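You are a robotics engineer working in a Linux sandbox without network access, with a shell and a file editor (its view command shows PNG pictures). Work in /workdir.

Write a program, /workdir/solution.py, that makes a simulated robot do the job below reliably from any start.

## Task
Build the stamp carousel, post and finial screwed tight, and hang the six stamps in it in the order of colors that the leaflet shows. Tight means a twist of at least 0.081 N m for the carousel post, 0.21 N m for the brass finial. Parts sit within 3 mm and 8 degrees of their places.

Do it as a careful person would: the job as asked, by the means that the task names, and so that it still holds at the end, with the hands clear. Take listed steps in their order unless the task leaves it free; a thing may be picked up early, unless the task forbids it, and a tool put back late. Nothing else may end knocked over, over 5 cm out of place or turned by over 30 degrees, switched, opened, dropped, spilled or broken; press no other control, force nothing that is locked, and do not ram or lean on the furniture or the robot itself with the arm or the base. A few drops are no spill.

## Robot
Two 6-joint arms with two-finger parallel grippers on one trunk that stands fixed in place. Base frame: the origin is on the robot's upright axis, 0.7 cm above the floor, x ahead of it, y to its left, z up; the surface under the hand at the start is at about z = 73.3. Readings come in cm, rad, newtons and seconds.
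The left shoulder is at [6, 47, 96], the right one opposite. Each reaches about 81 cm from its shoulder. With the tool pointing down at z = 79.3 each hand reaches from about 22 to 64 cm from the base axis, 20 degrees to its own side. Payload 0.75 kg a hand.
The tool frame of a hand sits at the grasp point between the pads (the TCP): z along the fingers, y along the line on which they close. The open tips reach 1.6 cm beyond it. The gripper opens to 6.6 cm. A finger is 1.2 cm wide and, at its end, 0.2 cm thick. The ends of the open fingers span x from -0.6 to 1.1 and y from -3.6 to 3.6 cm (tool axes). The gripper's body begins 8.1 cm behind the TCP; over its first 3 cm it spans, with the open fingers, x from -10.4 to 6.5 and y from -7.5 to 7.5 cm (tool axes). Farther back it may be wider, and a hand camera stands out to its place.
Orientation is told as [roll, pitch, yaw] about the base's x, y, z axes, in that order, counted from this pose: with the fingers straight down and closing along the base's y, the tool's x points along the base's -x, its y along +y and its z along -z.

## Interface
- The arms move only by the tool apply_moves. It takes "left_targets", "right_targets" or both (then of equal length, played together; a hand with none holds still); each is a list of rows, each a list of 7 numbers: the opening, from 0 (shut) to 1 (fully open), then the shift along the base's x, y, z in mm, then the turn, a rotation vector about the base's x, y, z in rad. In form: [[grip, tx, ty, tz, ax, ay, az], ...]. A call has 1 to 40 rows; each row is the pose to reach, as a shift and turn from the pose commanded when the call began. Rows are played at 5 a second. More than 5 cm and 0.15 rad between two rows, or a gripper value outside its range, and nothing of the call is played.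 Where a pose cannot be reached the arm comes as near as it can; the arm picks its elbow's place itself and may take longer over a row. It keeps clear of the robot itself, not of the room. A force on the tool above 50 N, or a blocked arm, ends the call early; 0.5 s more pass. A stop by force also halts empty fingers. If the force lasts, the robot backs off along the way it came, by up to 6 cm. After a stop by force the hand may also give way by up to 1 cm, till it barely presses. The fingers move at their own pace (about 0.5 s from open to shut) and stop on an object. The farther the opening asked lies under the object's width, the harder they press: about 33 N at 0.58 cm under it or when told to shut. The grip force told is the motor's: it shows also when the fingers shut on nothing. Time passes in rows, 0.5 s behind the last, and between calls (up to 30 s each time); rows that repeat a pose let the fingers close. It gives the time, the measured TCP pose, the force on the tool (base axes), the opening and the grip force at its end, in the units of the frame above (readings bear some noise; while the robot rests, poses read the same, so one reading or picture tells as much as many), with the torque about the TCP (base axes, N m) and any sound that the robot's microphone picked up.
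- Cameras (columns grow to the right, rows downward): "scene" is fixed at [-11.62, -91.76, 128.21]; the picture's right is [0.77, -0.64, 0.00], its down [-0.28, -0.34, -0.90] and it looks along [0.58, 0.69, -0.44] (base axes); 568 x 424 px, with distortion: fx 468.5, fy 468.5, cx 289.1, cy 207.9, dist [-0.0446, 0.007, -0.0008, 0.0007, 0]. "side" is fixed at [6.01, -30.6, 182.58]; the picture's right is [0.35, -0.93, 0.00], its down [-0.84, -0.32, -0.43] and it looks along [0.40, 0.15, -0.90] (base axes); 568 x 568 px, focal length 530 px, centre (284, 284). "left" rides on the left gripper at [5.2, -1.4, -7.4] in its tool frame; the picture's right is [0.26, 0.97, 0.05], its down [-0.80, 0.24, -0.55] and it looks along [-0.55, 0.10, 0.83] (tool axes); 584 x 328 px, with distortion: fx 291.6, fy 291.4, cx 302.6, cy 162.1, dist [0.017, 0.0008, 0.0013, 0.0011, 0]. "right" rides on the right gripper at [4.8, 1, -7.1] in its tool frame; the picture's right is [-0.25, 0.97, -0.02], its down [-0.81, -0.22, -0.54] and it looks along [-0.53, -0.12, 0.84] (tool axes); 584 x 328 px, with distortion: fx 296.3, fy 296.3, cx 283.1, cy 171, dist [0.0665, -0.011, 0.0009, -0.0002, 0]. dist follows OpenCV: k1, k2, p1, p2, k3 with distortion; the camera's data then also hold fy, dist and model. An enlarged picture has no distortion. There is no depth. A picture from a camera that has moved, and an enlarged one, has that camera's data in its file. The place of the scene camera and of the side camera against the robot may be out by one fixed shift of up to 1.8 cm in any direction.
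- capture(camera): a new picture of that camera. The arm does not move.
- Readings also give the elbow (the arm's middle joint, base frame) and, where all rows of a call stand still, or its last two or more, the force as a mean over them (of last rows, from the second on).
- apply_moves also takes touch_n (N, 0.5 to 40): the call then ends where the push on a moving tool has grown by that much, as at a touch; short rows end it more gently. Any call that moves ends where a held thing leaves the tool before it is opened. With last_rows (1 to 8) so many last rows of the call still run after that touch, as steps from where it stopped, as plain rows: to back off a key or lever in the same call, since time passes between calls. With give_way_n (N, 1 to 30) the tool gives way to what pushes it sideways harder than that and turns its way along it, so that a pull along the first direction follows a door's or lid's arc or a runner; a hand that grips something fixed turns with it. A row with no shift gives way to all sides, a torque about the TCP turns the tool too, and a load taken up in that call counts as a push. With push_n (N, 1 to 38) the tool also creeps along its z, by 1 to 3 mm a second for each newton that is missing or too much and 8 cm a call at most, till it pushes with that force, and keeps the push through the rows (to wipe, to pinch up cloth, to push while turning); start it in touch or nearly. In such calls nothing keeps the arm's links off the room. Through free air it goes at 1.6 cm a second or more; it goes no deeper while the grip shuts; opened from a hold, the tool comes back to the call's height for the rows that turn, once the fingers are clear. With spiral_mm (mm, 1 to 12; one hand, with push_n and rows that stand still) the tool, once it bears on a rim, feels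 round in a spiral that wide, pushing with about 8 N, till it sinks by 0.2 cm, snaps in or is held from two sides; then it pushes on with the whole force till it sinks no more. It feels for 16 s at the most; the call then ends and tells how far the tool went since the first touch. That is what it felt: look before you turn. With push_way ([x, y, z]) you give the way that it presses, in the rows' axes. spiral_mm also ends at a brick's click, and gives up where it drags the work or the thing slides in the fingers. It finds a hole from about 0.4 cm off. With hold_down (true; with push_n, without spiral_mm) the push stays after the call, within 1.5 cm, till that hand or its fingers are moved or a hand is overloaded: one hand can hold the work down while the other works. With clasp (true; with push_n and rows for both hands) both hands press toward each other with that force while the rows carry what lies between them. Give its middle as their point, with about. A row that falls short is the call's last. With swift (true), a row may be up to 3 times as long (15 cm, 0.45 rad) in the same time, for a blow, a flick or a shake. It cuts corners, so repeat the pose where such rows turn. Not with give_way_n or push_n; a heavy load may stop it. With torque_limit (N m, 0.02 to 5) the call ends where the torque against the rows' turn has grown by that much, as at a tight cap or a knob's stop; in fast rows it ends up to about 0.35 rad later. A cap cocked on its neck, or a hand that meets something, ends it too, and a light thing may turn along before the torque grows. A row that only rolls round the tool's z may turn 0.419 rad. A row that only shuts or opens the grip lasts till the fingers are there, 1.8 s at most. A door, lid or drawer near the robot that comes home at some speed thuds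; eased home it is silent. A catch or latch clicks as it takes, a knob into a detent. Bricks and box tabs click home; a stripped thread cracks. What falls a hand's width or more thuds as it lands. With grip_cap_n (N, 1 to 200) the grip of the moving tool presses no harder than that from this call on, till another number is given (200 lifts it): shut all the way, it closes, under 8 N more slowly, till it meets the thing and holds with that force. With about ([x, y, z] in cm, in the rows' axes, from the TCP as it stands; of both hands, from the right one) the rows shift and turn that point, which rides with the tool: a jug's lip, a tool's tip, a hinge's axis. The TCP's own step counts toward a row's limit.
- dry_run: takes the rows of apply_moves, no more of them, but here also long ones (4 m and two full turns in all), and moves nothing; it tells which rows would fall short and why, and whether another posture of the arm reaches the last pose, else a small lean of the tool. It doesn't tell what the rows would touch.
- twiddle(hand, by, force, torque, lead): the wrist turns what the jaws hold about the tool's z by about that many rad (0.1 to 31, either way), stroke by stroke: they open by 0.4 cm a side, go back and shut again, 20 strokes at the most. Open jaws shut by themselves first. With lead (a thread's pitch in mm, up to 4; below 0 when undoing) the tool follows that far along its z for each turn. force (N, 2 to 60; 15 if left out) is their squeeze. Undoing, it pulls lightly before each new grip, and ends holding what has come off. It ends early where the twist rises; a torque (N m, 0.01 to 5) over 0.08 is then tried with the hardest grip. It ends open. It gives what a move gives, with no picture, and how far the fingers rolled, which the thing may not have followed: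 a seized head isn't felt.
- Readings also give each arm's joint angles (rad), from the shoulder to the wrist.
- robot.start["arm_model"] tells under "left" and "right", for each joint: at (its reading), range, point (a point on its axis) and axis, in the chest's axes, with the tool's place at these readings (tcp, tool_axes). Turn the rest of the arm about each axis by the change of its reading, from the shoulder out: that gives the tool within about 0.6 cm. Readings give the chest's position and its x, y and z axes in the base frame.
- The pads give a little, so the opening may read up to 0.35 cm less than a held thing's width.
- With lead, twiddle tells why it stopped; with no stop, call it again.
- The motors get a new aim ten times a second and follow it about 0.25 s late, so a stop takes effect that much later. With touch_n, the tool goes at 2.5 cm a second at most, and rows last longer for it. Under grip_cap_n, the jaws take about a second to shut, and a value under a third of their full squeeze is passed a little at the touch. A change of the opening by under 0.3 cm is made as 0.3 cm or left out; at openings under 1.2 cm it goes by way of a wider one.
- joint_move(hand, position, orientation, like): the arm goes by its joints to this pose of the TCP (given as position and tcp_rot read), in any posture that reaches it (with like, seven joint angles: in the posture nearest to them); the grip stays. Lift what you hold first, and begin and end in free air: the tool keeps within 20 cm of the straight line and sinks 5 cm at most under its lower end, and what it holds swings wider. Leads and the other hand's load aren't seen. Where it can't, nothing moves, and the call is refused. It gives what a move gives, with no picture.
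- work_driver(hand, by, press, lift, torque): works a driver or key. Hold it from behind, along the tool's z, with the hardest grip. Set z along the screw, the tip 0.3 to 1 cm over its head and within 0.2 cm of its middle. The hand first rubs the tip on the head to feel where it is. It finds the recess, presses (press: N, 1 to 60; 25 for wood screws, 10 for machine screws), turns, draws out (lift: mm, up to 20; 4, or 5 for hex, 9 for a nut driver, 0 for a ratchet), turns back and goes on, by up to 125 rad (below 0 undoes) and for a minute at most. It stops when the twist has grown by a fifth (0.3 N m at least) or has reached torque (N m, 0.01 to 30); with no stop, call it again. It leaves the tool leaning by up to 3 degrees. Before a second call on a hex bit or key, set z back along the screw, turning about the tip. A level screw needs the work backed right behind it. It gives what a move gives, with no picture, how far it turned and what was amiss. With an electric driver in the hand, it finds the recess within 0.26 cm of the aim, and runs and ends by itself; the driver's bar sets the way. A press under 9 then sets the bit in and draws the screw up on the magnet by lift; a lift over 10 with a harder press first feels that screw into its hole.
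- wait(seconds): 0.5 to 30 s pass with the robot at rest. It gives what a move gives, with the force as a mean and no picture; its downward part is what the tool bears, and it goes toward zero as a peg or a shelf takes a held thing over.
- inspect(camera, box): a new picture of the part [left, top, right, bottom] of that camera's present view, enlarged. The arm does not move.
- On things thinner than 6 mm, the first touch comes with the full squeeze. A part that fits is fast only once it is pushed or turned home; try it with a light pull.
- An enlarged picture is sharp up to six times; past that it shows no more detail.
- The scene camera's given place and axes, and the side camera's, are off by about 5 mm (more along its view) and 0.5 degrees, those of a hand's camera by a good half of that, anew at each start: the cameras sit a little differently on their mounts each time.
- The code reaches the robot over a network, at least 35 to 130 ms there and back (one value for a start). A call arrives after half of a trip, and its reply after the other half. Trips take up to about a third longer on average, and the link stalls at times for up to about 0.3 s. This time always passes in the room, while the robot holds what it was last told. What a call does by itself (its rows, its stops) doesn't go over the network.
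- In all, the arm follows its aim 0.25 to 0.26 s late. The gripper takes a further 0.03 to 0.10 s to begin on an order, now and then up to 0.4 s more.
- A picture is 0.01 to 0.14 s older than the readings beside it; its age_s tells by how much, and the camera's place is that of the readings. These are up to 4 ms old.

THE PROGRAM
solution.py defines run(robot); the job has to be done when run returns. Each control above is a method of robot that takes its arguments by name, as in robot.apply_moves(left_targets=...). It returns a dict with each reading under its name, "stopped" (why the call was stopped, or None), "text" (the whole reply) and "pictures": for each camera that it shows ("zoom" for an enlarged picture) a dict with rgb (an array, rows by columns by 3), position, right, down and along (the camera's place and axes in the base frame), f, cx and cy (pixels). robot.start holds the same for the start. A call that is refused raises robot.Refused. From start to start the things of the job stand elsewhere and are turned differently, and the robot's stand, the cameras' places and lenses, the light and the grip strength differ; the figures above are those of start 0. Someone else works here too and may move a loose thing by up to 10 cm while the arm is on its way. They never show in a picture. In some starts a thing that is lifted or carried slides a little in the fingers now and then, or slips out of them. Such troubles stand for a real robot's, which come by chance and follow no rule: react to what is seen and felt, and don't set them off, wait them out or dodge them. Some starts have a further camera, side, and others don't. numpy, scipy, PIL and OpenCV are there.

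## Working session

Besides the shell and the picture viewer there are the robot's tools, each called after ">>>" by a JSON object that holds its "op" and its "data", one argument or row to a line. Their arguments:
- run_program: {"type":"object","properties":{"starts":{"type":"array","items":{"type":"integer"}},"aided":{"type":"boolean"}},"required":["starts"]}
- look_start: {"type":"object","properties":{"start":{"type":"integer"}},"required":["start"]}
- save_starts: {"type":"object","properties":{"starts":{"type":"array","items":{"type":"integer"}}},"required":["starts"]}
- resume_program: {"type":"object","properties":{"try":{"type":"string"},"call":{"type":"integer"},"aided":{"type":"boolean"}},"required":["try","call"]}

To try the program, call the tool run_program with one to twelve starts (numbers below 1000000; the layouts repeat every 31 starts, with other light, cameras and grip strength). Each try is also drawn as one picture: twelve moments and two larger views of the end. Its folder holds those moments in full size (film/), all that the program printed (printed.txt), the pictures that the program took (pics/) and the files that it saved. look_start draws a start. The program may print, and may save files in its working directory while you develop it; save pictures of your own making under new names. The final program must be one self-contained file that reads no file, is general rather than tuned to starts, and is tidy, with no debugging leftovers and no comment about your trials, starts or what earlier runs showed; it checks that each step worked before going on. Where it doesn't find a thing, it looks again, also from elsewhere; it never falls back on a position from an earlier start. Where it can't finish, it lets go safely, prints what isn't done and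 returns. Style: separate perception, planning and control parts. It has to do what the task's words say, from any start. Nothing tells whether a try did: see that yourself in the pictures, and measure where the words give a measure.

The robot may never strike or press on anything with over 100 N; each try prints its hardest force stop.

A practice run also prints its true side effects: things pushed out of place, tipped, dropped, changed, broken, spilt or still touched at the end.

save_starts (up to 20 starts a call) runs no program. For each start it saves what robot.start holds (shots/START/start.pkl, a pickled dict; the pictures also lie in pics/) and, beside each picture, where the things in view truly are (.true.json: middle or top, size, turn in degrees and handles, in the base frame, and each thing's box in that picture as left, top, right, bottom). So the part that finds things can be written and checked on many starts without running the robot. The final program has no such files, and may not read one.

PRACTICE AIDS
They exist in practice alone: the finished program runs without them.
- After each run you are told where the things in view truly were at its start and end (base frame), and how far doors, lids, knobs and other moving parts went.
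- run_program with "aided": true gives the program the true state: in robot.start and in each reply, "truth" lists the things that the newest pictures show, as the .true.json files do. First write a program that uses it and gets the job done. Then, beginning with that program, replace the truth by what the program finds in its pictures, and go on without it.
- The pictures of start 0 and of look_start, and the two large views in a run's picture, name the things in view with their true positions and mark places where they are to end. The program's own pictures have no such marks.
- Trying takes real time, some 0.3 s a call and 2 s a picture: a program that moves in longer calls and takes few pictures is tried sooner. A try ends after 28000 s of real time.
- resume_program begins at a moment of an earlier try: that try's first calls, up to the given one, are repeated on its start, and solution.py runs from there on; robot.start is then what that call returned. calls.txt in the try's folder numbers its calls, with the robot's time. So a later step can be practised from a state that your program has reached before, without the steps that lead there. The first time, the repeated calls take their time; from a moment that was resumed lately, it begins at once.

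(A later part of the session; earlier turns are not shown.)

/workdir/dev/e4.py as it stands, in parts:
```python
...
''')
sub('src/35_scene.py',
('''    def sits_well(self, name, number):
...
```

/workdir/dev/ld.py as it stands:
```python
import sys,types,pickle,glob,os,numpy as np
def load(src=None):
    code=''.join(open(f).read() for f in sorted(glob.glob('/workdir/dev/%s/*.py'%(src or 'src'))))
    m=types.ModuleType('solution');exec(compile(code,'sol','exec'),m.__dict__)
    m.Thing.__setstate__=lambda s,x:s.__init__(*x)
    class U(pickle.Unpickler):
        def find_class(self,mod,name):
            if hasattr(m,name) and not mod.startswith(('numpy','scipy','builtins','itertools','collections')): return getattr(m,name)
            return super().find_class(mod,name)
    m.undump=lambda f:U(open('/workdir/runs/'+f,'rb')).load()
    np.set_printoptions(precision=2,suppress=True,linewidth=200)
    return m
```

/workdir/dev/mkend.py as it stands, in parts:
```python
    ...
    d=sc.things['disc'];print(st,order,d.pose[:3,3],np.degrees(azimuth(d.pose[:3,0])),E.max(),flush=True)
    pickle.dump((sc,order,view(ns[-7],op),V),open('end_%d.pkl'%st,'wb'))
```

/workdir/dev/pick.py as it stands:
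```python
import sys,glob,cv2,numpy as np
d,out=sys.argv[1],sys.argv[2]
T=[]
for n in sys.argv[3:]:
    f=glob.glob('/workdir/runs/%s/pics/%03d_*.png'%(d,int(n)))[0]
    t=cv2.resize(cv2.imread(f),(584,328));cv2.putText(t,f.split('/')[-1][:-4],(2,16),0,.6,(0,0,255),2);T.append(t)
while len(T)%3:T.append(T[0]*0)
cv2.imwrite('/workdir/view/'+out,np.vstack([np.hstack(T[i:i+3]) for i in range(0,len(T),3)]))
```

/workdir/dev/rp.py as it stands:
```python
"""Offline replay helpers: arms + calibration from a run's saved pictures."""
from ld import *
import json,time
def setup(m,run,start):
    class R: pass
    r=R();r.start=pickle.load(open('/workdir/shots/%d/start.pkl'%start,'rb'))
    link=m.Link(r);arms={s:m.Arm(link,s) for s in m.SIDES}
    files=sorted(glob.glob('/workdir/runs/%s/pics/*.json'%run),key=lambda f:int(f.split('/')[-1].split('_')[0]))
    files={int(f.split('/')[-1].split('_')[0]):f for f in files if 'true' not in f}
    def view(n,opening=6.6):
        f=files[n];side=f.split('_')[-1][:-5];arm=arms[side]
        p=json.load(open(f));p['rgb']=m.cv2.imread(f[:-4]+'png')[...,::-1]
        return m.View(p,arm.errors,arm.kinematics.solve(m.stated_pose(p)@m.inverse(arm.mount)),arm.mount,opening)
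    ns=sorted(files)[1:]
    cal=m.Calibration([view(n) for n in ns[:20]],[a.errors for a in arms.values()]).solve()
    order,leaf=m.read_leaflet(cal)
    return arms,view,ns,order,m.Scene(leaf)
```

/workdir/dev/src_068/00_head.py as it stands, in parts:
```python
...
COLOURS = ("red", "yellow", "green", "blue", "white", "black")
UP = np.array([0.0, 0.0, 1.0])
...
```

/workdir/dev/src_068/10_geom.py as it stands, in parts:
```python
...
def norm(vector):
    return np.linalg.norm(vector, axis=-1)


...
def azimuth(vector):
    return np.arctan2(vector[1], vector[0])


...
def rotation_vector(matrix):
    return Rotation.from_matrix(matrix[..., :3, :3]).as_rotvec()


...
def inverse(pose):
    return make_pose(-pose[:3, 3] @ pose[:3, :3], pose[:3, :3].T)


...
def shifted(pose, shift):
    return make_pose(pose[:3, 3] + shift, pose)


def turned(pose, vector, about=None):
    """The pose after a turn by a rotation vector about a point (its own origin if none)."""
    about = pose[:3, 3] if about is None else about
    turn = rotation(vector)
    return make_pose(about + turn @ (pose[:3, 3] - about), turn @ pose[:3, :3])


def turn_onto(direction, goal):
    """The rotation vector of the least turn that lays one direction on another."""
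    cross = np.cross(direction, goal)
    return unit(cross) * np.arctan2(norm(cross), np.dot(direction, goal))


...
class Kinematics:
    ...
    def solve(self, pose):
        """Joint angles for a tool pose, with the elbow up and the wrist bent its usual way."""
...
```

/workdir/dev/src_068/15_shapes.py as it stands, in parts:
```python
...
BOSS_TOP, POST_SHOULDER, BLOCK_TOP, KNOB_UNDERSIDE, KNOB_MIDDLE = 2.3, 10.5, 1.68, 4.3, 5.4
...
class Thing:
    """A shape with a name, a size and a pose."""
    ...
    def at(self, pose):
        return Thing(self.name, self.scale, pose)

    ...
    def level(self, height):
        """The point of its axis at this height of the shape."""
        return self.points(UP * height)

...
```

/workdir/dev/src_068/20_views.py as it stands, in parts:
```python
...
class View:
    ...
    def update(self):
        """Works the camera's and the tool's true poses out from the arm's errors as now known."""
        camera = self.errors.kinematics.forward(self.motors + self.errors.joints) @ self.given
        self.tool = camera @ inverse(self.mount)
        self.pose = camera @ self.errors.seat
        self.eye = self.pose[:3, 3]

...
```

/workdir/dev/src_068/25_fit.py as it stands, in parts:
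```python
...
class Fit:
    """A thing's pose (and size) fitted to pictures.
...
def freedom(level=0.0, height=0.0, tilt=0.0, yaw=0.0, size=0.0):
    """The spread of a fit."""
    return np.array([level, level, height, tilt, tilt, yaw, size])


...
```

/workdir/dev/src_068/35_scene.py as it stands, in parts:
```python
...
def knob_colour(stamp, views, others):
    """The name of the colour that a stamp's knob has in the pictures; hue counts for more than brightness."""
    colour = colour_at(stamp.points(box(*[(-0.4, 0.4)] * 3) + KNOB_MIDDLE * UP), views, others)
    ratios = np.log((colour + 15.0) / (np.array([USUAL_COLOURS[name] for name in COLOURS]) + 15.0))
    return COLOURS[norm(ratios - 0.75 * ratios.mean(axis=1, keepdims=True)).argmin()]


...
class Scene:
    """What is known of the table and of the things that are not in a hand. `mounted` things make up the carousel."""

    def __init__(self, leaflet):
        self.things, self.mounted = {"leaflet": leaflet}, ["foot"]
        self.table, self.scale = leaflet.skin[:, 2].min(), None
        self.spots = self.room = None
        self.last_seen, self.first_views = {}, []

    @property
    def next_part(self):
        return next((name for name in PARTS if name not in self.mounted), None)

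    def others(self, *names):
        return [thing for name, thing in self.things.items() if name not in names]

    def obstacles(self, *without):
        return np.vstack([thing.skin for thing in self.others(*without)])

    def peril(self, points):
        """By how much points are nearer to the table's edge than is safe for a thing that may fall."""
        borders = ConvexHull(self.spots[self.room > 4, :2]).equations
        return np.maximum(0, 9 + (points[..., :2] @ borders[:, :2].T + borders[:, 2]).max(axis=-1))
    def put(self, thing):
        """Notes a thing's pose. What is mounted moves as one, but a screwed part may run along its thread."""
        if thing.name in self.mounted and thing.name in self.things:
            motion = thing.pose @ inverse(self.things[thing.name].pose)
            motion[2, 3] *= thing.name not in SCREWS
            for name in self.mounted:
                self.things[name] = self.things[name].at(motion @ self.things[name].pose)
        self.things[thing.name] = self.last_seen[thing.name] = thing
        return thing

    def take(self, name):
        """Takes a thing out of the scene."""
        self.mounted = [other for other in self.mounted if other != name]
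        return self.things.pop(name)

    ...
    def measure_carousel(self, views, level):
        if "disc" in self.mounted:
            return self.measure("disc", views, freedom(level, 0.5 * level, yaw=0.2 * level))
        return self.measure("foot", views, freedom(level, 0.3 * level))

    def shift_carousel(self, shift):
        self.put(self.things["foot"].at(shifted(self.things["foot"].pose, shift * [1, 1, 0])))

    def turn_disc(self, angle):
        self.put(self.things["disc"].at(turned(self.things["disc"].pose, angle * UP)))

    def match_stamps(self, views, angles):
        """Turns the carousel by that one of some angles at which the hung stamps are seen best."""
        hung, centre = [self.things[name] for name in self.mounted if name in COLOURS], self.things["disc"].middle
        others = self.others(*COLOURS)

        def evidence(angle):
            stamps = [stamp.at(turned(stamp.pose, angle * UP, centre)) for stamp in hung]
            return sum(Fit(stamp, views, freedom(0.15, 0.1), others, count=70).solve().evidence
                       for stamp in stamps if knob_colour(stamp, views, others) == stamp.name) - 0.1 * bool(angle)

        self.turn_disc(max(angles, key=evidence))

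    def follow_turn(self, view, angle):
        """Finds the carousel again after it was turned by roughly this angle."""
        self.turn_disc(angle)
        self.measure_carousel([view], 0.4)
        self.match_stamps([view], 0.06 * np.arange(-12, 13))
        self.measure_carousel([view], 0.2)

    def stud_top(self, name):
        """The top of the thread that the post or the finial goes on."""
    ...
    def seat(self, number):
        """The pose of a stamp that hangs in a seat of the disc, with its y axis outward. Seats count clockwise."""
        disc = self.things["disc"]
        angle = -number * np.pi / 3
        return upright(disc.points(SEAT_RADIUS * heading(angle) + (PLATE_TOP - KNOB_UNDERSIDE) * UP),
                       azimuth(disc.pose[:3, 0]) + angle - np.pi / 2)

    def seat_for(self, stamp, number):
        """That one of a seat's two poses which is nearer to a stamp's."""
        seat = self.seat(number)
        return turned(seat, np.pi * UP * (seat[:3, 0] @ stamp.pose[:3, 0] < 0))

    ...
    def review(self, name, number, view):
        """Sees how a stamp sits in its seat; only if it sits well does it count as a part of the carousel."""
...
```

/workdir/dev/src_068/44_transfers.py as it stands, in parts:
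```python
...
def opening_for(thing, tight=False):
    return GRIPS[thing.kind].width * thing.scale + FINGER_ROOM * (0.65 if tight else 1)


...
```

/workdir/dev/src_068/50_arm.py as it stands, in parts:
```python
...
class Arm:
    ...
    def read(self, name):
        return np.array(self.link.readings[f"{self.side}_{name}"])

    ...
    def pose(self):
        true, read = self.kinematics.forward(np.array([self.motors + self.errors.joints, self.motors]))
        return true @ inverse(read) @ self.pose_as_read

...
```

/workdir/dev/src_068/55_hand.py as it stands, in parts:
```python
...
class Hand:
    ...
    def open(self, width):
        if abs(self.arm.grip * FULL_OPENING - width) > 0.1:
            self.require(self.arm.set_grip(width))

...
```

View /workdir/view/o137.png

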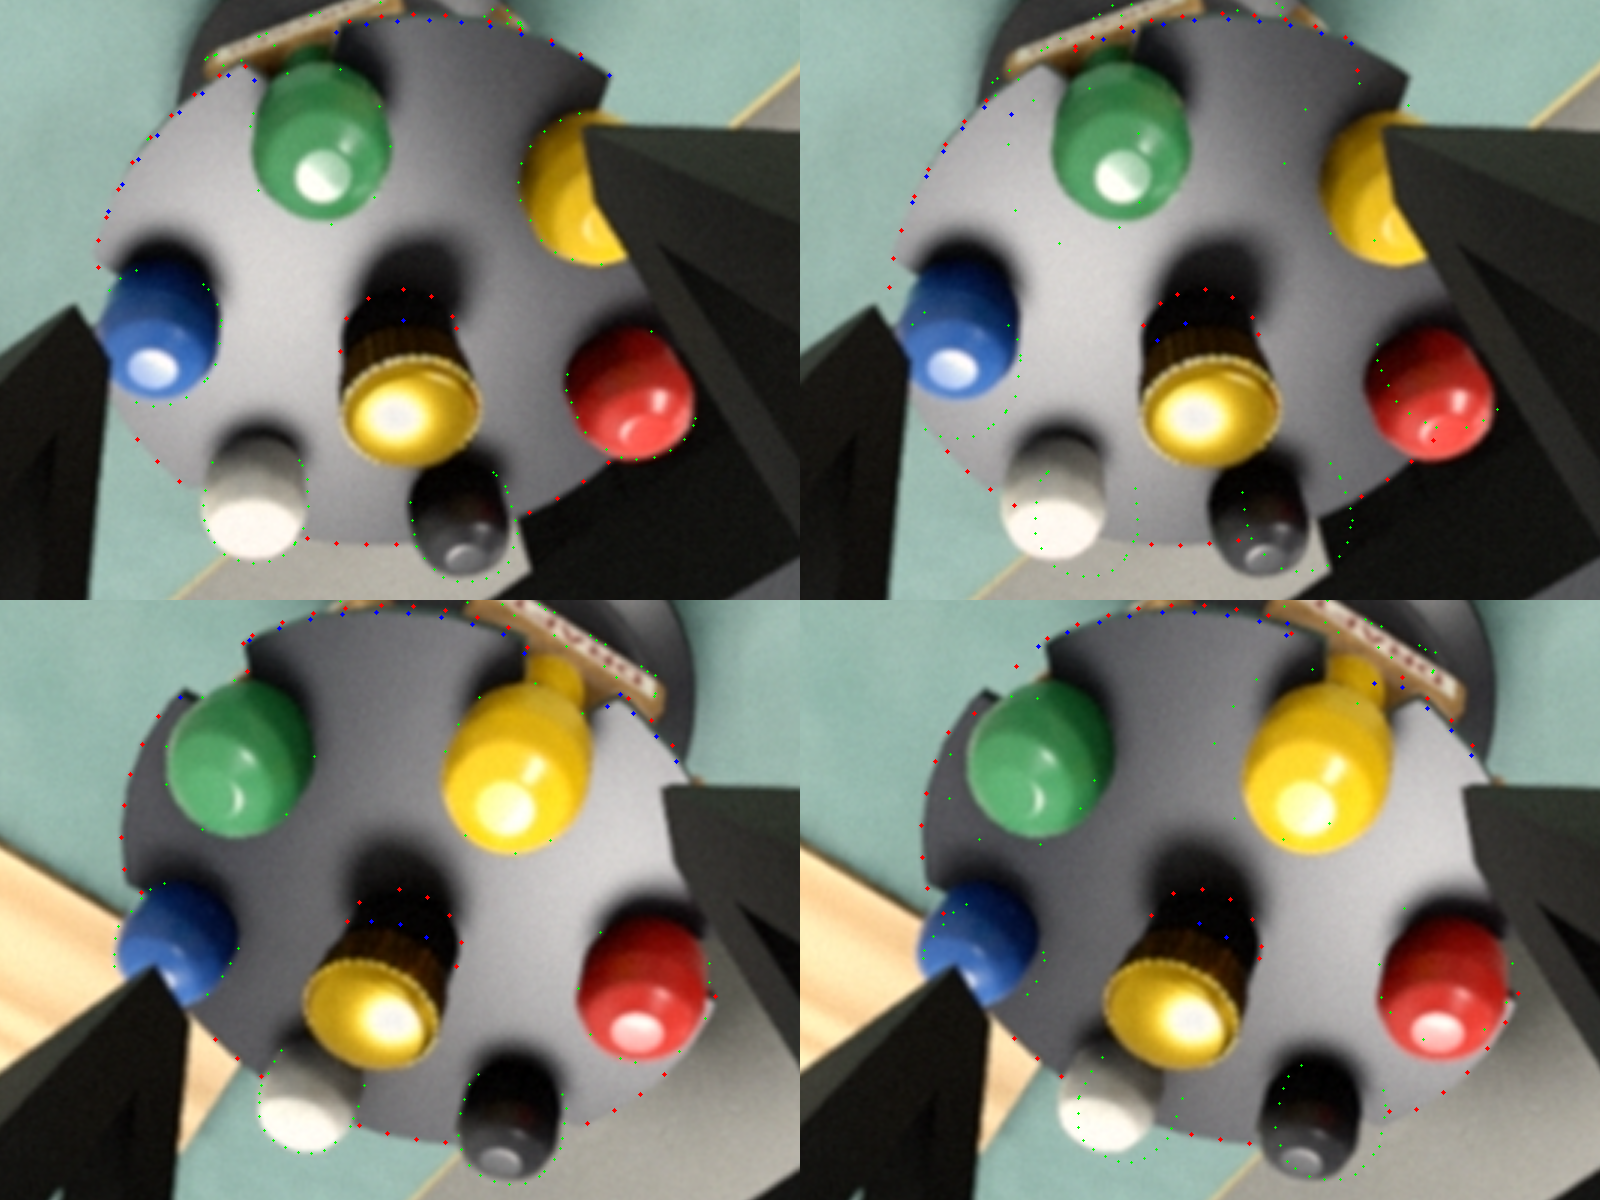

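```bash
cd /workdir/dev; diff -r src src_068 && python3 - <<'E'
p='src/35_scene.py';s=open(p).read()
def rep(a,b):
    global s
    assert s.count(a)==1,a
    s=s.replace(a,b)
rep('motion = thing.pose @ inverse(self.things[thing.name].pose)','motion = thing.pose @ np.linalg.inv(self.things[thing.name].pose)')
rep('''    def others(self, *names):
''','''    @property
    def hung(self):
        return [self.things[name] for name in self.mounted if name in COLOURS]

    def others(self, *names):
''')
a=s.index('    def match_stamps');b=s.index('    def follow_turn')
s=s[:a]+'''    def match_stamps(self, views, angles):
        """Turns the carousel to where the hung stamps are seen: by the best of some angles, and then finely."""
        centre, others = self.things["disc"].level(-0.5), self.others(*COLOURS)

        def fits(angle):
            stamps = [stamp.at(turned(stamp.pose, angle * UP, centre)) for stamp in self.hung]
            return [Fit(stamp, views, freedom(0.15, 0.1), others, count=70).solve()
                    for stamp in stamps if knob_colour(stamp, views, others) == stamp.name]

        self.turn_disc(max(angles, key=lambda angle: sum(fit.evidence for fit in fits(angle)) - 0.1 * bool(angle)))
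        rests = [turn_onto(self.things[fit.thing.name].middle - centre, fit.thing.middle - centre)[2]
                 for fit in fits(0.0) if fit.convincing]
        self.turn_disc(np.median([0.0, *rests]))

'''+s[b:]
rep('''        self.measure_carousel([view], 0.4)
        stamp = self.take(name)
''','''        self.measure_carousel([view], 0.4)
        if len(self.hung) > 2:      # their knobs hide the slots, which otherwise show how the disc is turned
            self.match_stamps([view], 0.06 * np.arange(-3, 4))
        stamp = self.take(name)
''')
open(p,'w').write(s)
E
cat > tend.py <<'E'
from ld import *
import sys,time
m=load(sys.argv[1]);globals().update(m.__dict__);sys.modules['solution']=m
del m.Thing.__setstate__
def cp(s):
    t=copy.copy(s);t.things=dict(s.things);t.mounted=list(s.mounted);t.last_seen=dict(s.last_seen);return t
rng=np.random.default_rng(1);bad=tot=0;Y=[];F=[];t0=time.time()
for f in sorted(glob.glob('end_*.pkl')):
    base,order,vf,V=pickle.load(open(f,'rb'));y0=azimuth(base.things['disc'].pose[:3,0])
    yaw=lambda:np.degrees(azimuth(sc.things['disc'].pose[:3,0])-y0)
    for rep in range(4):
        sc=cp(base)
        for n in order: sc.things[n]=sc.things[n].at(shifted(sc.things[n].pose,rng.normal(0,.05,3)))
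        sc.turn_disc(rng.uniform(-.05,.25));sc.shift_carousel(rng.normal(0,.15,3))
        sc.follow_turn(vf,0.0);F.append(yaw());line='%s follow %5.1f |'%(f[4:7],yaw())
        for k,(n,v) in enumerate(zip(order,V)):
            sc.review(n,k,v);ok=n in sc.mounted;bad+=not ok;tot+=1;Y.append(yaw())
            st=sc.things[n];se=st.at(sc.seat_for(st,k));o=(st.level(KNOB_UNDERSIDE)-se.level(KNOB_UNDERSIDE))@sc.seat(k)[:3,:3]
            line+=' %5.1f(%5.2f %5.2f %4.1f)%s'%(yaw(),o[0],o[1],np.degrees(rotation_vector(st.pose@inverse(se.pose))[2]),' ' if ok else 'X')
        print(line,flush=True)
print('bad',bad,'of',tot,'follow rms %.2f max %.1f; review rms %.2f max %.1f'%(np.std(F),abs(np.array(F)).max(),np.std(Y),abs(np.array(Y)).max()),time.time()-t0)
E
export OMP_NUM_THREADS=1 OPENBLAS_NUM_THREADS=1; python3 tend.py src_068 > /tmp/old.txt 2>&1 & python3 tend.py src > /tmp/new.txt 2>&1; wait; cat /tmp/old.txt /tmp/new.txt
```

```text
131 follow  -0.8 |  -0.2( 0.00  0.03  5.5)   -0.3(-0.03  0.01  0.5)   -0.2( 0.01  0.01 -0.5)    0.0(-0.02 -0.01  0.5)   -0.6( 0.03  0.03  1.0)   -0.3( 0.00  0.08  0.5) 
131 follow   0.6 |   0.1( 0.02  0.03  5.5)   -0.3(-0.03  0.02  0.5)   -0.2( 0.01  0.01 -0.5)    0.0(-0.03 -0.00  0.5)   -0.6( 0.03  0.03  1.0)   -0.3(-0.00  0.08  0.5) 
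131 follow  -1.2 |  -0.1( 0.00  0.03  5.5)   -0.4(-0.03  0.02  0.5)   -0.2( 0.01  0.01 -0.5)    0.0(-0.02 -0.00  0.5)   -0.6( 0.03  0.04  1.5)   -0.3(-0.00  0.08  0.5) 
131 follow  -1.1 |  -0.2( 0.00  0.03  5.5)   -0.3(-0.03  0.01  0.5)   -0.2( 0.01  0.01 -0.5)    0.0(-0.02 -0.01  0.5)   -0.6( 0.03  0.03  1.0)   -0.3( 0.00  0.08  0.5) 
132 follow  -0.6 |  -0.2(-0.08  0.03 -0.5)    0.1(-0.01  0.03 -0.5)    0.1(-0.01  0.04  0.5)    0.2(-0.07  0.08  0.5)    0.4(-0.01  0.03 -0.5)    0.1(-0.05  0.01  0.5) 
132 follow   2.2 |  -0.1(-0.07  0.02 -0.5)    0.0(-0.01  0.03 -0.5)    0.1(-0.00  0.04  0.5)    0.2(-0.02  0.07  0.5)    0.4(-0.01  0.03 -0.5)   -0.1(-0.06  0.01  0.5) 
132 follow   3.7 |  -0.1(-0.07  0.02 -0.5)    0.1(-0.01  0.03 -0.5)    0.1(-0.01  0.04  0.5)    0.2(-0.06  0.08  0.0)    0.4(-0.02  0.03 -0.5)    0.0(-0.05  0.01  0.5) 
132 follow  -2.1 |  -0.2(-0.08  0.03 -0.5)    0.0(-0.01  0.03 -0.5)    0.1(-0.01  0.04  0.5)    0.2(-0.03  0.07  0.5)    0.4(-0.01  0.03 -0.5)   -0.1(-0.06  0.01  0.5) 
133 follow   3.1 |   0.6( 0.03  0.05 -0.5)    0.1( 0.06  0.01 -1.0)    0.0(-0.02  0.05 -0.5)    0.3(-0.04  0.11 -2.5)    0.4(-0.02  0.00  0.5)    0.2( 0.06  0.02  1.0) 
133 follow   2.5 |   0.7( 0.04  0.05 -0.5)    0.0( 0.06  0.02 -1.0)    0.0(-0.02  0.06 -0.5)    0.3(-0.04  0.10 -2.5)    0.4(-0.02 -0.00  0.5)    0.2( 0.06  0.01  1.0) 
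133 follow  -0.7 |   0.6( 0.03  0.06 -0.5)    0.0( 0.06  0.01 -1.0)    0.0(-0.02  0.06 -0.5)    0.3(-0.03  0.10 -2.5)    0.4(-0.02 -0.00  0.5)    0.2( 0.06  0.01  1.0) 
133 follow   2.6 |   0.7( 0.04  0.04 -0.5)    0.0( 0.06  0.02 -1.0)    0.0(-0.02  0.06 -0.5)    0.3(-0.03  0.10 -2.5)    0.4(-0.02 -0.00  0.5)    0.2( 0.06  0.01  1.0) 
134 follow   2.5 |   0.1( 0.03  0.03 -0.5)   -0.2(-0.01 -0.01  3.0)   -0.2(-0.02  0.03 -0.5)   -0.2( 0.01  0.01 -1.0)    0.2( 0.07  0.01 -1.0)    0.2( 0.01  0.00  1.0) 
134 follow  -0.2 |   0.0( 0.02  0.03 -0.5)   -0.1(-0.01 -0.00  3.0)   -0.2(-0.02  0.03  0.5)   -0.2( 0.01  0.02 -1.0)    0.2( 0.07  0.01 -1.0)    0.2( 0.01  0.00  1.0) 
134 follow  -0.1 |   0.0( 0.02  0.03 -0.5)   -0.2(-0.01 -0.00  3.0)   -0.2(-0.02  0.03 -0.5)   -0.2( 0.01  0.02 -1.0)    0.2( 0.07  0.01 -1.0)    0.2( 0.01  0.00  1.0) 
134 follow   2.8 |   0.3( 0.04  0.03 -0.5)   -0.1(-0.01 -0.01  3.0)   -0.2(-0.02  0.03 -0.5)   -0.2( 0.01  0.02 -1.0)    0.2( 0.07  0.02 -1.0)    0.2( 0.01  0.00  1.0) 
135 follow  -0.6 |  -0.2(-0.02  0.02 -3.0)   -0.1(-0.02  0.02  1.5)   -0.1(-0.02  0.06  2.5)    0.2( 0.01  0.01 -2.0)    0.5( 0.00  0.00  1.0)   -0.3(-0.02  0.12 -2.0) 
135 follow   1.0 |  -0.2(-0.02  0.01 -3.0)   -0.1(-0.03  0.02  1.5)   -0.1(-0.02  0.06  2.5)    0.1( 0.00  0.01 -2.0)    0.5( 0.00  0.00  1.0)   -0.3(-0.02  0.12 -2.0) 
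135 follow  -1.2 |  -0.2(-0.02  0.02 -3.0)   -0.1(-0.03  0.02  1.5)   -0.1(-0.02  0.06  2.5)    0.2( 0.01  0.01 -2.0)    0.5( 0.00 -0.00  1.0)   -0.3(-0.02  0.12 -2.0) 
135 follow  -3.5 |  -0.3(-0.02  0.02 -3.0)   -0.1(-0.03  0.02  1.5)   -0.1(-0.02  0.06  2.5)    0.1( 0.00  0.01 -2.0)    0.5( 0.00 -0.00  1.0)   -0.3(-0.02  0.12 -2.0) 
136 follow  -0.1 |   0.1(-0.01  0.02  0.5)   -0.0( 0.00 -0.00  3.0)   -0.3(-0.02 -0.00 -2.0)   -0.2(-0.04 -0.00 -1.5)   -0.4( 0.01  0.04 -1.5)   -0.3(-0.02  0.05 -0.5) 
136 follow  -0.1 |   0.1(-0.01  0.02  0.5)   -0.0( 0.01 -0.00  3.0)   -0.3(-0.02 -0.00 -2.0)   -0.2(-0.04 -0.00 -1.5)   -0.4( 0.01  0.04 -1.5)    0.8( 0.08  0.05 -1.5) 
136 follow  -0.1 |   0.1(-0.01  0.02  0.5)   -0.1( 0.00  0.00  3.0)   -0.3(-0.02  0.00 -2.0)   -0.2(-0.04 -0.00 -1.5)   -0.4( 0.00  0.03 -1.5)   -0.0( 0.01  0.05 -0.5) 
136 follow  -0.1 |   0.1(-0.01  0.02  0.5)   -0.0( 0.01 -0.00  3.0)   -0.3(-0.02 -0.00 -2.0)   -0.2(-0.04 -0.00 -1.5)   -0.4( 0.01  0.04 -1.5)   -0.0( 0.01  0.05 -0.5) 
137 follow  -0.4 |   0.6( 0.05  0.05 -1.0)    0.2(-0.02 -0.01 -1.5)   -0.3( 0.01  0.04  1.0)    0.2( 0.07  0.03 -0.5)   -0.5( 0.02  0.01 -0.5)   -0.5( 0.00  0.01 -0.5) 
137 follow  -2.6 |   0.5( 0.03  0.05 -1.0)    0.2(-0.02 -0.01 -1.5)   -0.2( 0.02  0.04  1.0)    0.1( 0.06  0.03 -0.5)   -0.5( 0.02  0.01 -0.5)   -0.5(-0.01  0.01 -0.5) 
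137 follow  -0.5 |   0.3( 0.01  0.05 -0.5)    0.2(-0.02 -0.01 -1.5)   -0.2( 0.02  0.04  1.0)    0.1( 0.06  0.03 -0.5)   -0.5( 0.02  0.01 -0.5)   -0.4( 0.01 -0.00 -0.5) 
137 follow  -0.3 |   0.6( 0.04  0.05 -1.0)    0.2(-0.02 -0.01 -1.0)   -0.3( 0.02  0.04  1.0)    0.2( 0.06  0.03 -0.5)   -0.5( 0.02  0.01 -0.5)   -0.4( 0.00  0.01 -0.5) 
139 follow  -0.1 |  -0.1(-0.02 -0.00  2.0)   -0.1( 0.06  0.02 -0.5)   -0.1( 0.01  0.01 -0.5)   -0.2(-0.06 -0.01  0.5)   -0.1(-0.04 -0.00 -0.5)   -0.0( 0.02  0.01  1.0) 
139 follow  -0.2 |   0.1(-0.00  0.00  2.0)   -0.1( 0.06  0.02 -0.5)   -0.1( 0.01  0.01 -0.5)   -0.2(-0.06 -0.00  0.5)   -0.1(-0.04  0.00 -0.5)   -0.0( 0.02  0.01  0.5) 
139 follow  -0.0 |  -0.0(-0.01 -0.00  2.0)   -0.1( 0.06  0.02 -0.5)   -0.1( 0.01  0.01 -0.5)   -0.2(-0.06 -0.01  0.5)   -0.1(-0.04 -0.00 -0.5)   -0.0( 0.02  0.01  1.0) 
139 follow   2.2 |   0.1(-0.01  0.00  2.0)   -0.2( 0.06  0.02 -0.5)   -0.1( 0.01  0.01 -0.5)   -0.2(-0.05 -0.01  0.5)   -0.0(-0.03  0.00 -0.5)   -0.0( 0.02  0.01  0.5) 
140 follow   3.9 |   1.6( 0.14  0.04 -1.0)    0.1( 0.01  0.00 -1.0)    0.2( 0.05  0.05  0.0)    0.1(-0.03  0.04 -0.5)    0.1(-0.02  0.01  0.5)    0.3(-0.00 -0.01 -0.5) 
140 follow   4.1 |   1.1( 0.09  0.04 -0.5)    0.1( 0.01 -0.00 -1.0)    0.2( 0.04  0.05  0.0)    0.1(-0.03  0.04 -0.5)    0.1(-0.02  0.00  0.5)    0.3(-0.00 -0.01 -0.5) 
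140 follow   0.2 |   0.6( 0.05  0.03  0.5)    0.1( 0.01 -0.00 -1.0)    0.2( 0.05  0.05  0.0)    0.1(-0.03  0.04 -0.5)    0.1(-0.02  0.01  0.5)    0.2(-0.00 -0.01 -0.5) 
140 follow   0.1 |   0.8( 0.06  0.04 -0.5)    0.1( 0.01 -0.00 -1.0)    0.2( 0.05  0.05  0.5)    0.1(-0.03  0.04 -0.5)    0.2(-0.01  0.01  0.5)    0.3(-0.00 -0.02 -1.0) 
271 follow  -3.7 |  -1.4(-0.00  0.11  1.5)   -0.5( 0.05  0.00 -2.5)   -0.5( 0.03  0.02 -0.5)   -0.4(-0.06  0.06 -2.5)   -0.8(-0.04  0.01 -0.5)   -0.7(-0.04  0.02 -1.0) 
271 follow   2.2 |   4.1( 0.54  0.12 -4.0)X  -0.5( 0.06  0.00 -2.5)   -0.5( 0.03  0.02 -0.5)   -0.6(-0.05  0.07 -2.0)   -0.9(-0.05  0.01  0.0)   -0.7(-0.04  0.02 -1.0) 
271 follow   1.9 |  -0.8( 0.06  0.11  1.0)   -0.5( 0.05  0.00 -2.5)   -0.5( 0.03  0.02 -0.5)   -0.5(-0.02  0.11 -2.5)   -0.9(-0.04  0.01  0.0)   -0.7(-0.04  0.02 -1.0) 
271 follow  -0.6 |  -0.8( 0.06  0.12  1.0)   -0.5( 0.05  0.00 -2.5)   -0.5( 0.03  0.02 -0.5)   -0.4(-0.02  0.11 -2.5)   -0.9(-0.04  0.01  0.0)   -0.7(-0.05  0.02 -1.0) 
277 follow  -0.3 |   0.5( 0.02  0.05 -2.0)   -0.2( 0.03 -0.01 -1.0)    0.2( 0.05  0.01  0.5)   -0.1(-0.08  0.05 -0.5)    0.1( 0.00  0.02 -0.5)    0.0( 0.03  0.04  1.0) 
277 follow  -0.2 |   0.5( 0.02  0.05 -2.0)   -0.2( 0.03 -0.01 -0.5)    0.2( 0.05  0.01  0.5)   -0.1(-0.08  0.05 -0.5)    0.1( 0.00  0.02 -0.5)    0.0( 0.03  0.04  1.0) 
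277 follow  -0.1 |   0.5( 0.02  0.05 -2.5)   -0.2( 0.03 -0.01 -1.0)    0.2( 0.05  0.01  0.5)   -0.1(-0.08  0.05 -0.5)    0.1( 0.00  0.02 -0.5)    0.0( 0.03  0.04  1.0) 
277 follow   2.8 |   0.6( 0.03  0.05 -2.5)   -0.2( 0.04 -0.01 -1.0)    0.2( 0.05  0.01  0.5)   -0.1(-0.08  0.05 -0.5)    0.1( 0.00  0.02 -0.5)    0.0( 0.03  0.04  1.0) 
bad 1 of 264 follow rms 1.84 max 4.1; review rms 0.43 max 4.1 115.73356986045837
131 follow  -0.6 |  -0.3(-0.01  0.03  5.5)   -0.1(-0.01  0.02  0.5)   -0.1( 0.01  0.01 -0.5)   -0.3(-0.05 -0.01  0.5)   -0.6( 0.03  0.03  1.0)   -0.5(-0.02  0.08  0.5) 
131 follow   0.6 |  -0.1( 0.01  0.03  5.5)   -0.1(-0.02  0.02  0.5)   -0.2( 0.00  0.01 -0.5)   -0.1(-0.04 -0.00  0.5)   -0.6( 0.03  0.03  1.0)   -0.7(-0.04  0.08  0.5) 
131 follow  -0.8 |  -0.2(-0.00  0.03  5.5)   -0.2(-0.02  0.02  0.5)   -0.4(-0.01  0.01  0.0)   -0.1(-0.04 -0.00  0.5)   -0.5( 0.04  0.03  0.5)   -0.5(-0.02  0.08  0.5) 
131 follow  -0.8 |  -0.8(-0.06  0.03  6.0)X  -0.2(-0.03  0.02  0.5)   -0.3( 0.00  0.01 -0.5)   -0.2(-0.04 -0.01  0.5)   -0.7( 0.02  0.03  1.0)   -0.7(-0.04  0.07  0.5) 
132 follow  -0.2 |  -0.2(-0.08  0.03 -0.5)    0.1(-0.01  0.03 -0.5)    0.1(-0.01  0.04  0.5)    0.0(-0.08  0.08  0.5)    0.4(-0.01  0.03 -0.5)    0.1(-0.05  0.01  0.5) 
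132 follow   0.1 |  -0.2(-0.08  0.02 -0.5)   -0.3(-0.04  0.03  0.5)    0.3( 0.02  0.04  0.5)    0.3(-0.02  0.07  0.5)    0.1(-0.04  0.03  0.0)    0.0(-0.05  0.01  0.5) 
132 follow   0.3 |  -0.1(-0.07  0.02 -0.5)    0.3( 0.01  0.03 -0.5)    0.1(-0.00  0.04  0.5)    0.0(-0.05  0.07  0.5)    0.4(-0.01  0.03 -0.5)    0.1(-0.04  0.01  0.5) 
132 follow  -0.5 |  -0.0(-0.07  0.03 -0.5)    0.5( 0.03  0.03 -0.5)    0.5( 0.03  0.04  0.5)    0.3(-0.06  0.08  0.0)    0.7( 0.02  0.03 -0.5)    0.3(-0.03  0.01  0.5) 
133 follow   0.3 |   0.7( 0.04  0.05 -0.5)    0.4( 0.09  0.01 -1.0)    0.5( 0.02  0.05 -0.5)    0.4(-0.04  0.11 -2.5)    0.1(-0.05  0.00  0.5)    0.5( 0.09  0.02  0.5) 
133 follow   0.3 |   0.5( 0.01  0.04 -0.5)    0.3( 0.08  0.01 -1.0)    0.2(-0.01  0.06 -0.5)    0.3(-0.05  0.10 -2.5)    0.4(-0.02 -0.00  0.5)    0.3( 0.07  0.01  1.0) 
133 follow   0.3 |   0.0(-0.02  0.05  0.5)   -0.0( 0.05  0.01 -1.0)    0.1(-0.02  0.06 -0.5)    0.5(-0.03  0.10 -2.5)    0.4(-0.02 -0.00  0.5)    0.2( 0.06  0.01  1.0) 
133 follow   0.6 |   0.8( 0.05  0.05 -0.5)    0.5( 0.10  0.01 -1.0)    0.5( 0.02  0.06 -0.5)    0.5(-0.02  0.10 -2.5)    0.4(-0.02 -0.00  0.5)    0.5( 0.09  0.01  0.5) 
134 follow  -0.2 |  -0.0( 0.02  0.03 -0.5)   -0.1(-0.00 -0.01  3.0)   -0.3(-0.02  0.03 -0.5)   -0.2( 0.01  0.01 -1.0)    0.1( 0.06  0.01 -1.0)    0.2( 0.01  0.00  1.0) 
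134 follow  -0.2 |   0.2( 0.04  0.03 -0.5)    0.3( 0.03 -0.00  2.5)   -0.1(-0.01  0.03 -0.5)    0.0( 0.03  0.02 -1.5)    0.2( 0.07  0.01 -1.0)    0.3( 0.02  0.00  1.0) 
134 follow  -0.3 |  -0.5(-0.02  0.03  0.5)   -0.2(-0.01 -0.00  3.0)   -0.3(-0.02  0.03 -0.5)   -0.4(-0.00  0.02 -1.0)   -0.0( 0.05  0.01 -1.0)    0.1( 0.00  0.00  1.0) 
134 follow  -0.2 |   0.0( 0.02  0.03 -0.5)    0.0( 0.00 -0.01  3.0)   -0.2(-0.02  0.03 -0.5)   -0.2( 0.01  0.02 -1.0)    0.1( 0.06  0.02 -1.0)    0.2( 0.01  0.00  1.0) 
135 follow  -0.1 |  -0.6(-0.05  0.01 -2.5)   -0.1(-0.02  0.02  1.5)   -0.2(-0.02  0.06  2.5)   -0.1(-0.02  0.01 -1.5)    0.3(-0.01  0.01  1.0)   -0.3(-0.02  0.12 -2.0) 
135 follow   0.6 |  -0.0(-0.00  0.01 -3.0)   -0.1(-0.03  0.02  1.5)   -0.1(-0.02  0.06  2.5)   -0.1(-0.02  0.01 -1.5)    0.4(-0.01  0.01  1.0)   -0.3(-0.01  0.12 -2.0) 
135 follow   0.0 |   0.5( 0.04  0.02 -3.5)    0.3( 0.01  0.02  1.0)    0.7( 0.05  0.06  1.5)    0.4( 0.03  0.01 -2.0)    0.6( 0.01 -0.00  1.0)    0.3( 0.03  0.12 -2.5) 
135 follow   0.3 |  -0.1(-0.01  0.02 -3.0)    0.2(-0.00  0.02  1.0)    0.3( 0.02  0.06  2.0)    0.1( 0.00  0.01 -2.0)    0.4(-0.00 -0.00  1.0)   -0.2(-0.00  0.12 -2.0) 
136 follow  -0.1 |   0.1(-0.01  0.02  0.5)    0.0( 0.01 -0.00  3.0)   -0.2(-0.01 -0.00 -2.0)    0.1(-0.01 -0.00 -1.5)   -2.0(-0.12  0.04  0.0)   -0.4(-0.02  0.04 -0.5) 
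136 follow  -0.1 |   0.1(-0.01  0.02  0.5)   -0.0( 0.01 -0.00  3.0)   -0.3(-0.02 -0.00 -2.0)   -0.1(-0.03 -0.00 -1.5)   -0.6(-0.01  0.04 -1.0)   -0.6(-0.03  0.05  0.0) 
136 follow  -0.1 |  -0.3(-0.05  0.02  0.5)    0.4( 0.05  0.01  2.5)    0.5( 0.05  0.00 -2.5)    0.2(-0.01 -0.00 -1.5)   -2.1(-0.13  0.03  0.5)   -0.3(-0.01  0.04 -0.5) 
136 follow  -0.1 |   0.0(-0.02  0.02  0.5)   -0.0( 0.01  0.00  3.0)   -0.3(-0.02 -0.00 -2.0)    0.5( 0.01 -0.00 -2.0)   -1.9(-0.12  0.03  0.0)   -0.2( 0.00  0.05 -0.5) 
137 follow  -0.2 |   0.7( 0.05  0.05 -1.0)    0.2(-0.02 -0.01 -1.5)   -0.4( 0.00  0.04  1.0)    0.3( 0.08  0.03 -0.5)   -0.6( 0.02  0.01 -0.5)   -0.2( 0.03  0.01 -1.0) 
137 follow  -0.3 |   0.4( 0.02  0.05 -1.0)    0.2(-0.02 -0.01 -1.5)   -0.5(-0.01  0.04  1.0)    0.1( 0.06  0.03 -0.5)   -0.5( 0.02  0.01 -0.5)   -0.3( 0.02  0.01 -1.0) 
137 follow  -0.5 |   0.0(-0.01  0.05 -0.5)    0.1(-0.02 -0.01 -1.0)   -0.3( 0.01  0.04  1.0)   -0.0( 0.05  0.03  0.0)   -0.9(-0.01  0.01  0.0)   -0.5(-0.00  0.00 -0.5) 
137 follow  -0.3 |   0.2( 0.01  0.05 -0.5)    0.2(-0.02 -0.01 -1.0)   -0.4( 0.00  0.04  1.0)   -0.1( 0.04  0.03  0.5)   -1.0(-0.02  0.01  0.5)   -0.6(-0.01  0.01 -0.5) 
139 follow  -0.3 |   0.2(-0.00  0.01  2.0)    0.1( 0.08  0.02 -0.5)   -0.1( 0.01  0.01 -0.5)    0.2(-0.02 -0.01  0.5)    0.3(-0.01 -0.00 -0.5)    0.2( 0.04  0.01  0.5) 
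139 follow  -0.2 |   0.1(-0.00  0.00  2.0)    0.0( 0.07  0.02 -0.5)   -0.1( 0.01  0.01 -0.5)   -0.1(-0.05 -0.00  0.5)   -0.1(-0.04  0.00 -0.5)   -0.0( 0.02  0.01  0.5) 
139 follow  -0.2 |   1.0( 0.07 -0.00  1.0)    0.0( 0.08  0.02 -0.5)   -0.1( 0.01  0.01 -0.5)   -0.2(-0.06 -0.00  0.5)   -0.1(-0.04 -0.00 -0.5)    0.1( 0.03  0.01  0.5) 
139 follow  -0.3 |  -0.9(-0.09 -0.00  3.0)   -0.3( 0.04  0.02  0.0)   -0.5(-0.03  0.01  0.5)   -0.2(-0.06 -0.01  0.5)   -0.2(-0.05  0.00 -0.5)   -0.2( 0.01  0.01  1.0) 
140 follow   0.2 |   0.5( 0.04  0.03  0.0)    0.1( 0.01  0.00 -1.0)    0.2( 0.05  0.05  0.0)    0.1(-0.03  0.04 -0.5)    0.2(-0.01  0.01  0.5)    0.3( 0.00 -0.01 -0.5) 
140 follow   0.2 |  -0.0( 0.00  0.03  1.0)    0.1( 0.01 -0.00 -1.0)    0.2( 0.04  0.05  0.0)    0.2(-0.02  0.04 -0.5)    0.2(-0.01  0.00  0.5)    0.3(-0.00 -0.01 -0.5) 
140 follow   0.2 |   0.1( 0.01  0.02  0.5)    0.1( 0.01 -0.00 -1.0)    0.3( 0.05  0.05  0.0)    0.1(-0.03  0.04 -0.5)    0.1(-0.01  0.01  0.5)    0.3( 0.00 -0.01 -0.5) 
140 follow   0.1 |  -0.1(-0.01  0.04  1.0)    0.3( 0.02 -0.00 -1.0)    0.3( 0.06  0.05  0.0)    0.1(-0.03  0.04 -0.5)    0.3( 0.01  0.00  0.5)    0.4( 0.02 -0.03 -0.5) 
271 follow  -0.7 |  -1.3( 0.01  0.11  1.5)   -0.5( 0.06  0.00 -2.5)   -0.9(-0.00  0.02  0.5)   -2.4(-0.19  0.06 -0.5)   -0.7(-0.03  0.01 -0.5)   -0.7(-0.05  0.02 -1.0) 
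271 follow  -0.7 |  -0.7( 0.06  0.12  1.0)   -0.4( 0.07  0.00 -3.0)   -0.5( 0.03  0.02 -0.5)   -0.4(-0.01  0.07 -2.5)   -0.3( 0.01  0.01 -0.5)   -0.4(-0.02  0.02 -1.5) 
271 follow  -0.7 |  -0.6( 0.07  0.12  0.5)   -0.2( 0.08  0.00 -3.0)   -0.6( 0.02  0.02  0.0)   -0.5(-0.02  0.11 -2.5)   -0.8(-0.04  0.01 -0.5)   -0.3(-0.02  0.02 -1.5) 
271 follow  -0.7 |  -0.7( 0.06  0.11  1.0)   -0.3( 0.08  0.00 -3.0)   -0.8( 0.00  0.02  0.5)   -0.2(-0.02  0.07 -2.5)   -0.3( 0.01  0.01 -0.5)   -0.7(-0.05  0.02 -1.0) 
277 follow  -0.2 |   0.2(-0.01  0.05 -2.0)   -0.2( 0.03 -0.01 -1.0)   -0.2( 0.02  0.01  0.5)   -0.2(-0.07  0.05 -0.5)   -0.2(-0.02  0.02  0.5)    0.1( 0.04  0.04  1.0) 
277 follow  -0.2 |  -0.1(-0.02  0.05 -1.5)   -0.2( 0.03 -0.01 -0.5)   -0.2( 0.02  0.01  0.5)   -0.2(-0.07  0.05 -0.5)   -0.1(-0.01  0.02  0.5)    0.0( 0.03  0.03  1.0) 
277 follow  -0.2 |  -0.1(-0.03  0.05 -1.5)   -0.3( 0.03 -0.01 -0.5)   -0.3( 0.01  0.01  1.0)   -0.2(-0.08  0.05 -0.5)   -0.2(-0.02  0.02  0.5)    0.0( 0.03  0.04  1.0) 
277 follow  -0.3 |   0.1(-0.01  0.05 -1.5)   -0.2( 0.04 -0.01 -1.0)   -0.1( 0.03  0.01  0.5)   -0.3(-0.09  0.05 -0.5)   -0.1(-0.01  0.02  0.5)    0.0( 0.03  0.04  1.0) 
bad 1 of 264 follow rms 0.37 max 0.8; review rms 0.44 max 2.4 277.78368306159973
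```

```bash
cd /workdir/dev; python3 - <<'E'
p='src/35_scene.py';s=open(p).read()
a='''            self.match_stamps([view], 0.06 * np.arange(-3, 4))
'''
assert s.count(a)==1
s=s.replace(a,a+'''            self.measure_carousel([view], 0.2)
''')
open(p,'w').write(s)
s=open('tend.py').read()
s=s.replace("            sc.review(n,k,v);","            sc.turn_disc((rep>1)*rng.uniform(-.14,.14));sc.review(n,k,v);")
open('tend.py','w').write(s)
E
export OMP_NUM_THREADS=1 OPENBLAS_NUM_THREADS=1; python3 tend.py src_068 > /tmp/old.txt 2>&1 & python3 tend.py src > /tmp/new.txt 2>&1; wait; tail -n1 /tmp/old.txt; grep -c X /tmp/old.txt; grep X /tmp/new.txt; tail -n1 /tmp/new.txt
```

```text
bad 68 of 264 follow rms 1.88 max 5.1; review rms 4.85 max 31.4 125.86849975585938
22
bad 0 of 264 follow rms 0.42 max 1.6; review rms 0.32 max 1.0 305.1272187232971
```

```bash
cd /workdir/dev; cat > tmid.py <<'E'
from rp import *
import sys
m=load();globals().update(m.__dict__);sys.modules['solution']=m
del m.Thing.__setstate__
def cp(s):
    t=copy.copy(s);t.things=dict(s.things);t.mounted=list(s.mounted);t.last_seen=dict(s.last_seen);return t
for st in map(int,sys.argv[1:]):
    base,order,vf,V=pickle.load(open('end_%d.pkl'%st,'rb'))
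    arms,view,ns,_,_=setup(m,'068_start%d'%st,st)
    last=930 if st==137 else ns[-9]
    v=view(last,opening_for(base.things['finial']));base.shift_carousel(v.tool[:3,3]-base.things['disc'].middle);base.follow_turn(v,0.0)
    y0=azimuth(base.things['disc'].pose[:3,0]);seq=[n for n in ns if n<last]
    for i in range(len(seq)-30,len(seq)):
        n=seq[i];v=view(n)
        # a review view follows a view with the tool at a seat
        prev=view(seq[i-1]).tool[:3,3]
        gaps=[norm(prev-base.things[c].level(KNOB_MIDDLE)) for c in order];k=int(np.argmin(gaps))
        if gaps[k]>2.0 or k<3 or norm(v.tool[:3,3]-prev)<4: continue
        sc=cp(base)
        for c in order[k+1:]: sc.take(c)
        sc.put(sc.take(order[k]))
        yaw=lambda:np.degrees(azimuth(sc.things['disc'].pose[:3,0])-y0)
        out=[]
        sc.measure_carousel([v],.4);out.append(yaw());sc.match_stamps([v],0.06*np.arange(-3,4));out.append(yaw());sc.measure_carousel([v],.2);out.append(yaw())
        print(st,n,order[k],np.array(out),flush=True)
E
export OMP_NUM_THREADS=1 OPENBLAS_NUM_THREADS=1; echo 131 132 133 134 135 136 137 139 140 271 277 | xargs -n 6 -P 2 python3 tmid.py | sort
```

```text
131 809 black [-0.22 -0.35 -0.2 ]
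131 844 white [-0.4  -0.3  -0.41]
131 881 blue [-0.23 -0.23 -0.22]
132 771 black [0.2  0.24 0.19]
132 804 white [0.32 0.37 0.33]
132 839 blue [ 0.    0.38 -0.13]
133 710 black [0.37 0.21 0.37]
133 776 red [0.25 0.25 0.25]
133 801 red [0.27 0.46 0.27]
134 1032 blue [0.6  0.57 0.69]
134 960 black [0.25 0.16 0.25]
134 993 red [0.34 0.34 0.28]
135 1023 blue [0.59 0.64 0.6 ]
135 862 black [-1.96 -2.13 -1.97]
135 898 white [-1.7  -2.33 -1.71]
135 993 blue [-0.26  4.39  4.38]
136 1225 black [0.12 0.12 0.12]
136 1306 blue [-0.21 -0.36 -0.27]
137 924 blue [0.25 0.4  0.38]
139 1010 blue [0.08 0.18 0.15]
139 929 black [-0.04 -0.56 -0.05]
139 971 red [0.09 0.09 0.08]
140 1073 black [ 0.16 -0.15  0.15]
140 1099 black [0.21 0.01 0.18]
140 1139 red [0.25 0.21 0.26]
140 1175 blue [0.11 0.03 0.13]
271 1141 black [-1.64 -2.15 -1.64]
271 1180 white [-1.72 -1.9  -1.71]
271 1217 blue [-0.12 -0.17 -0.12]
277 829 black [0.44 0.38 0.44]
277 877 red [0.62 0.62 0.58]
```

```bash
cd /workdir/dev; ls ../runs/068_start135/pics | grep png | awk -F_ '$1>=890' | sort -n | tr '\n' ' '; python3 pick.py 068_start135 p135.png $(ls ../runs/068_start135/pics | grep png | awk -F_ '$1>=940 && $1<=1025 {print $1}' | sort -n | tail -12)
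```

```text
898_left.png 903_left.png 907_left.png 912_left.png 915_left.png 927_left.png 931_left.png 936_left.png 940_left.png 953_left.png 957_left.png 961_left.png 964_left.png 968_left.png 978_left.png 993_right.png 997_right.png 1001_right.png 1007_right.png 1023_left.png 1028_right.png 1031_right.png 1055_right.png 1059_right.png 1062_right.png 1065_right.png 1068_right.png 1072_left.png 1076_right.png 
```

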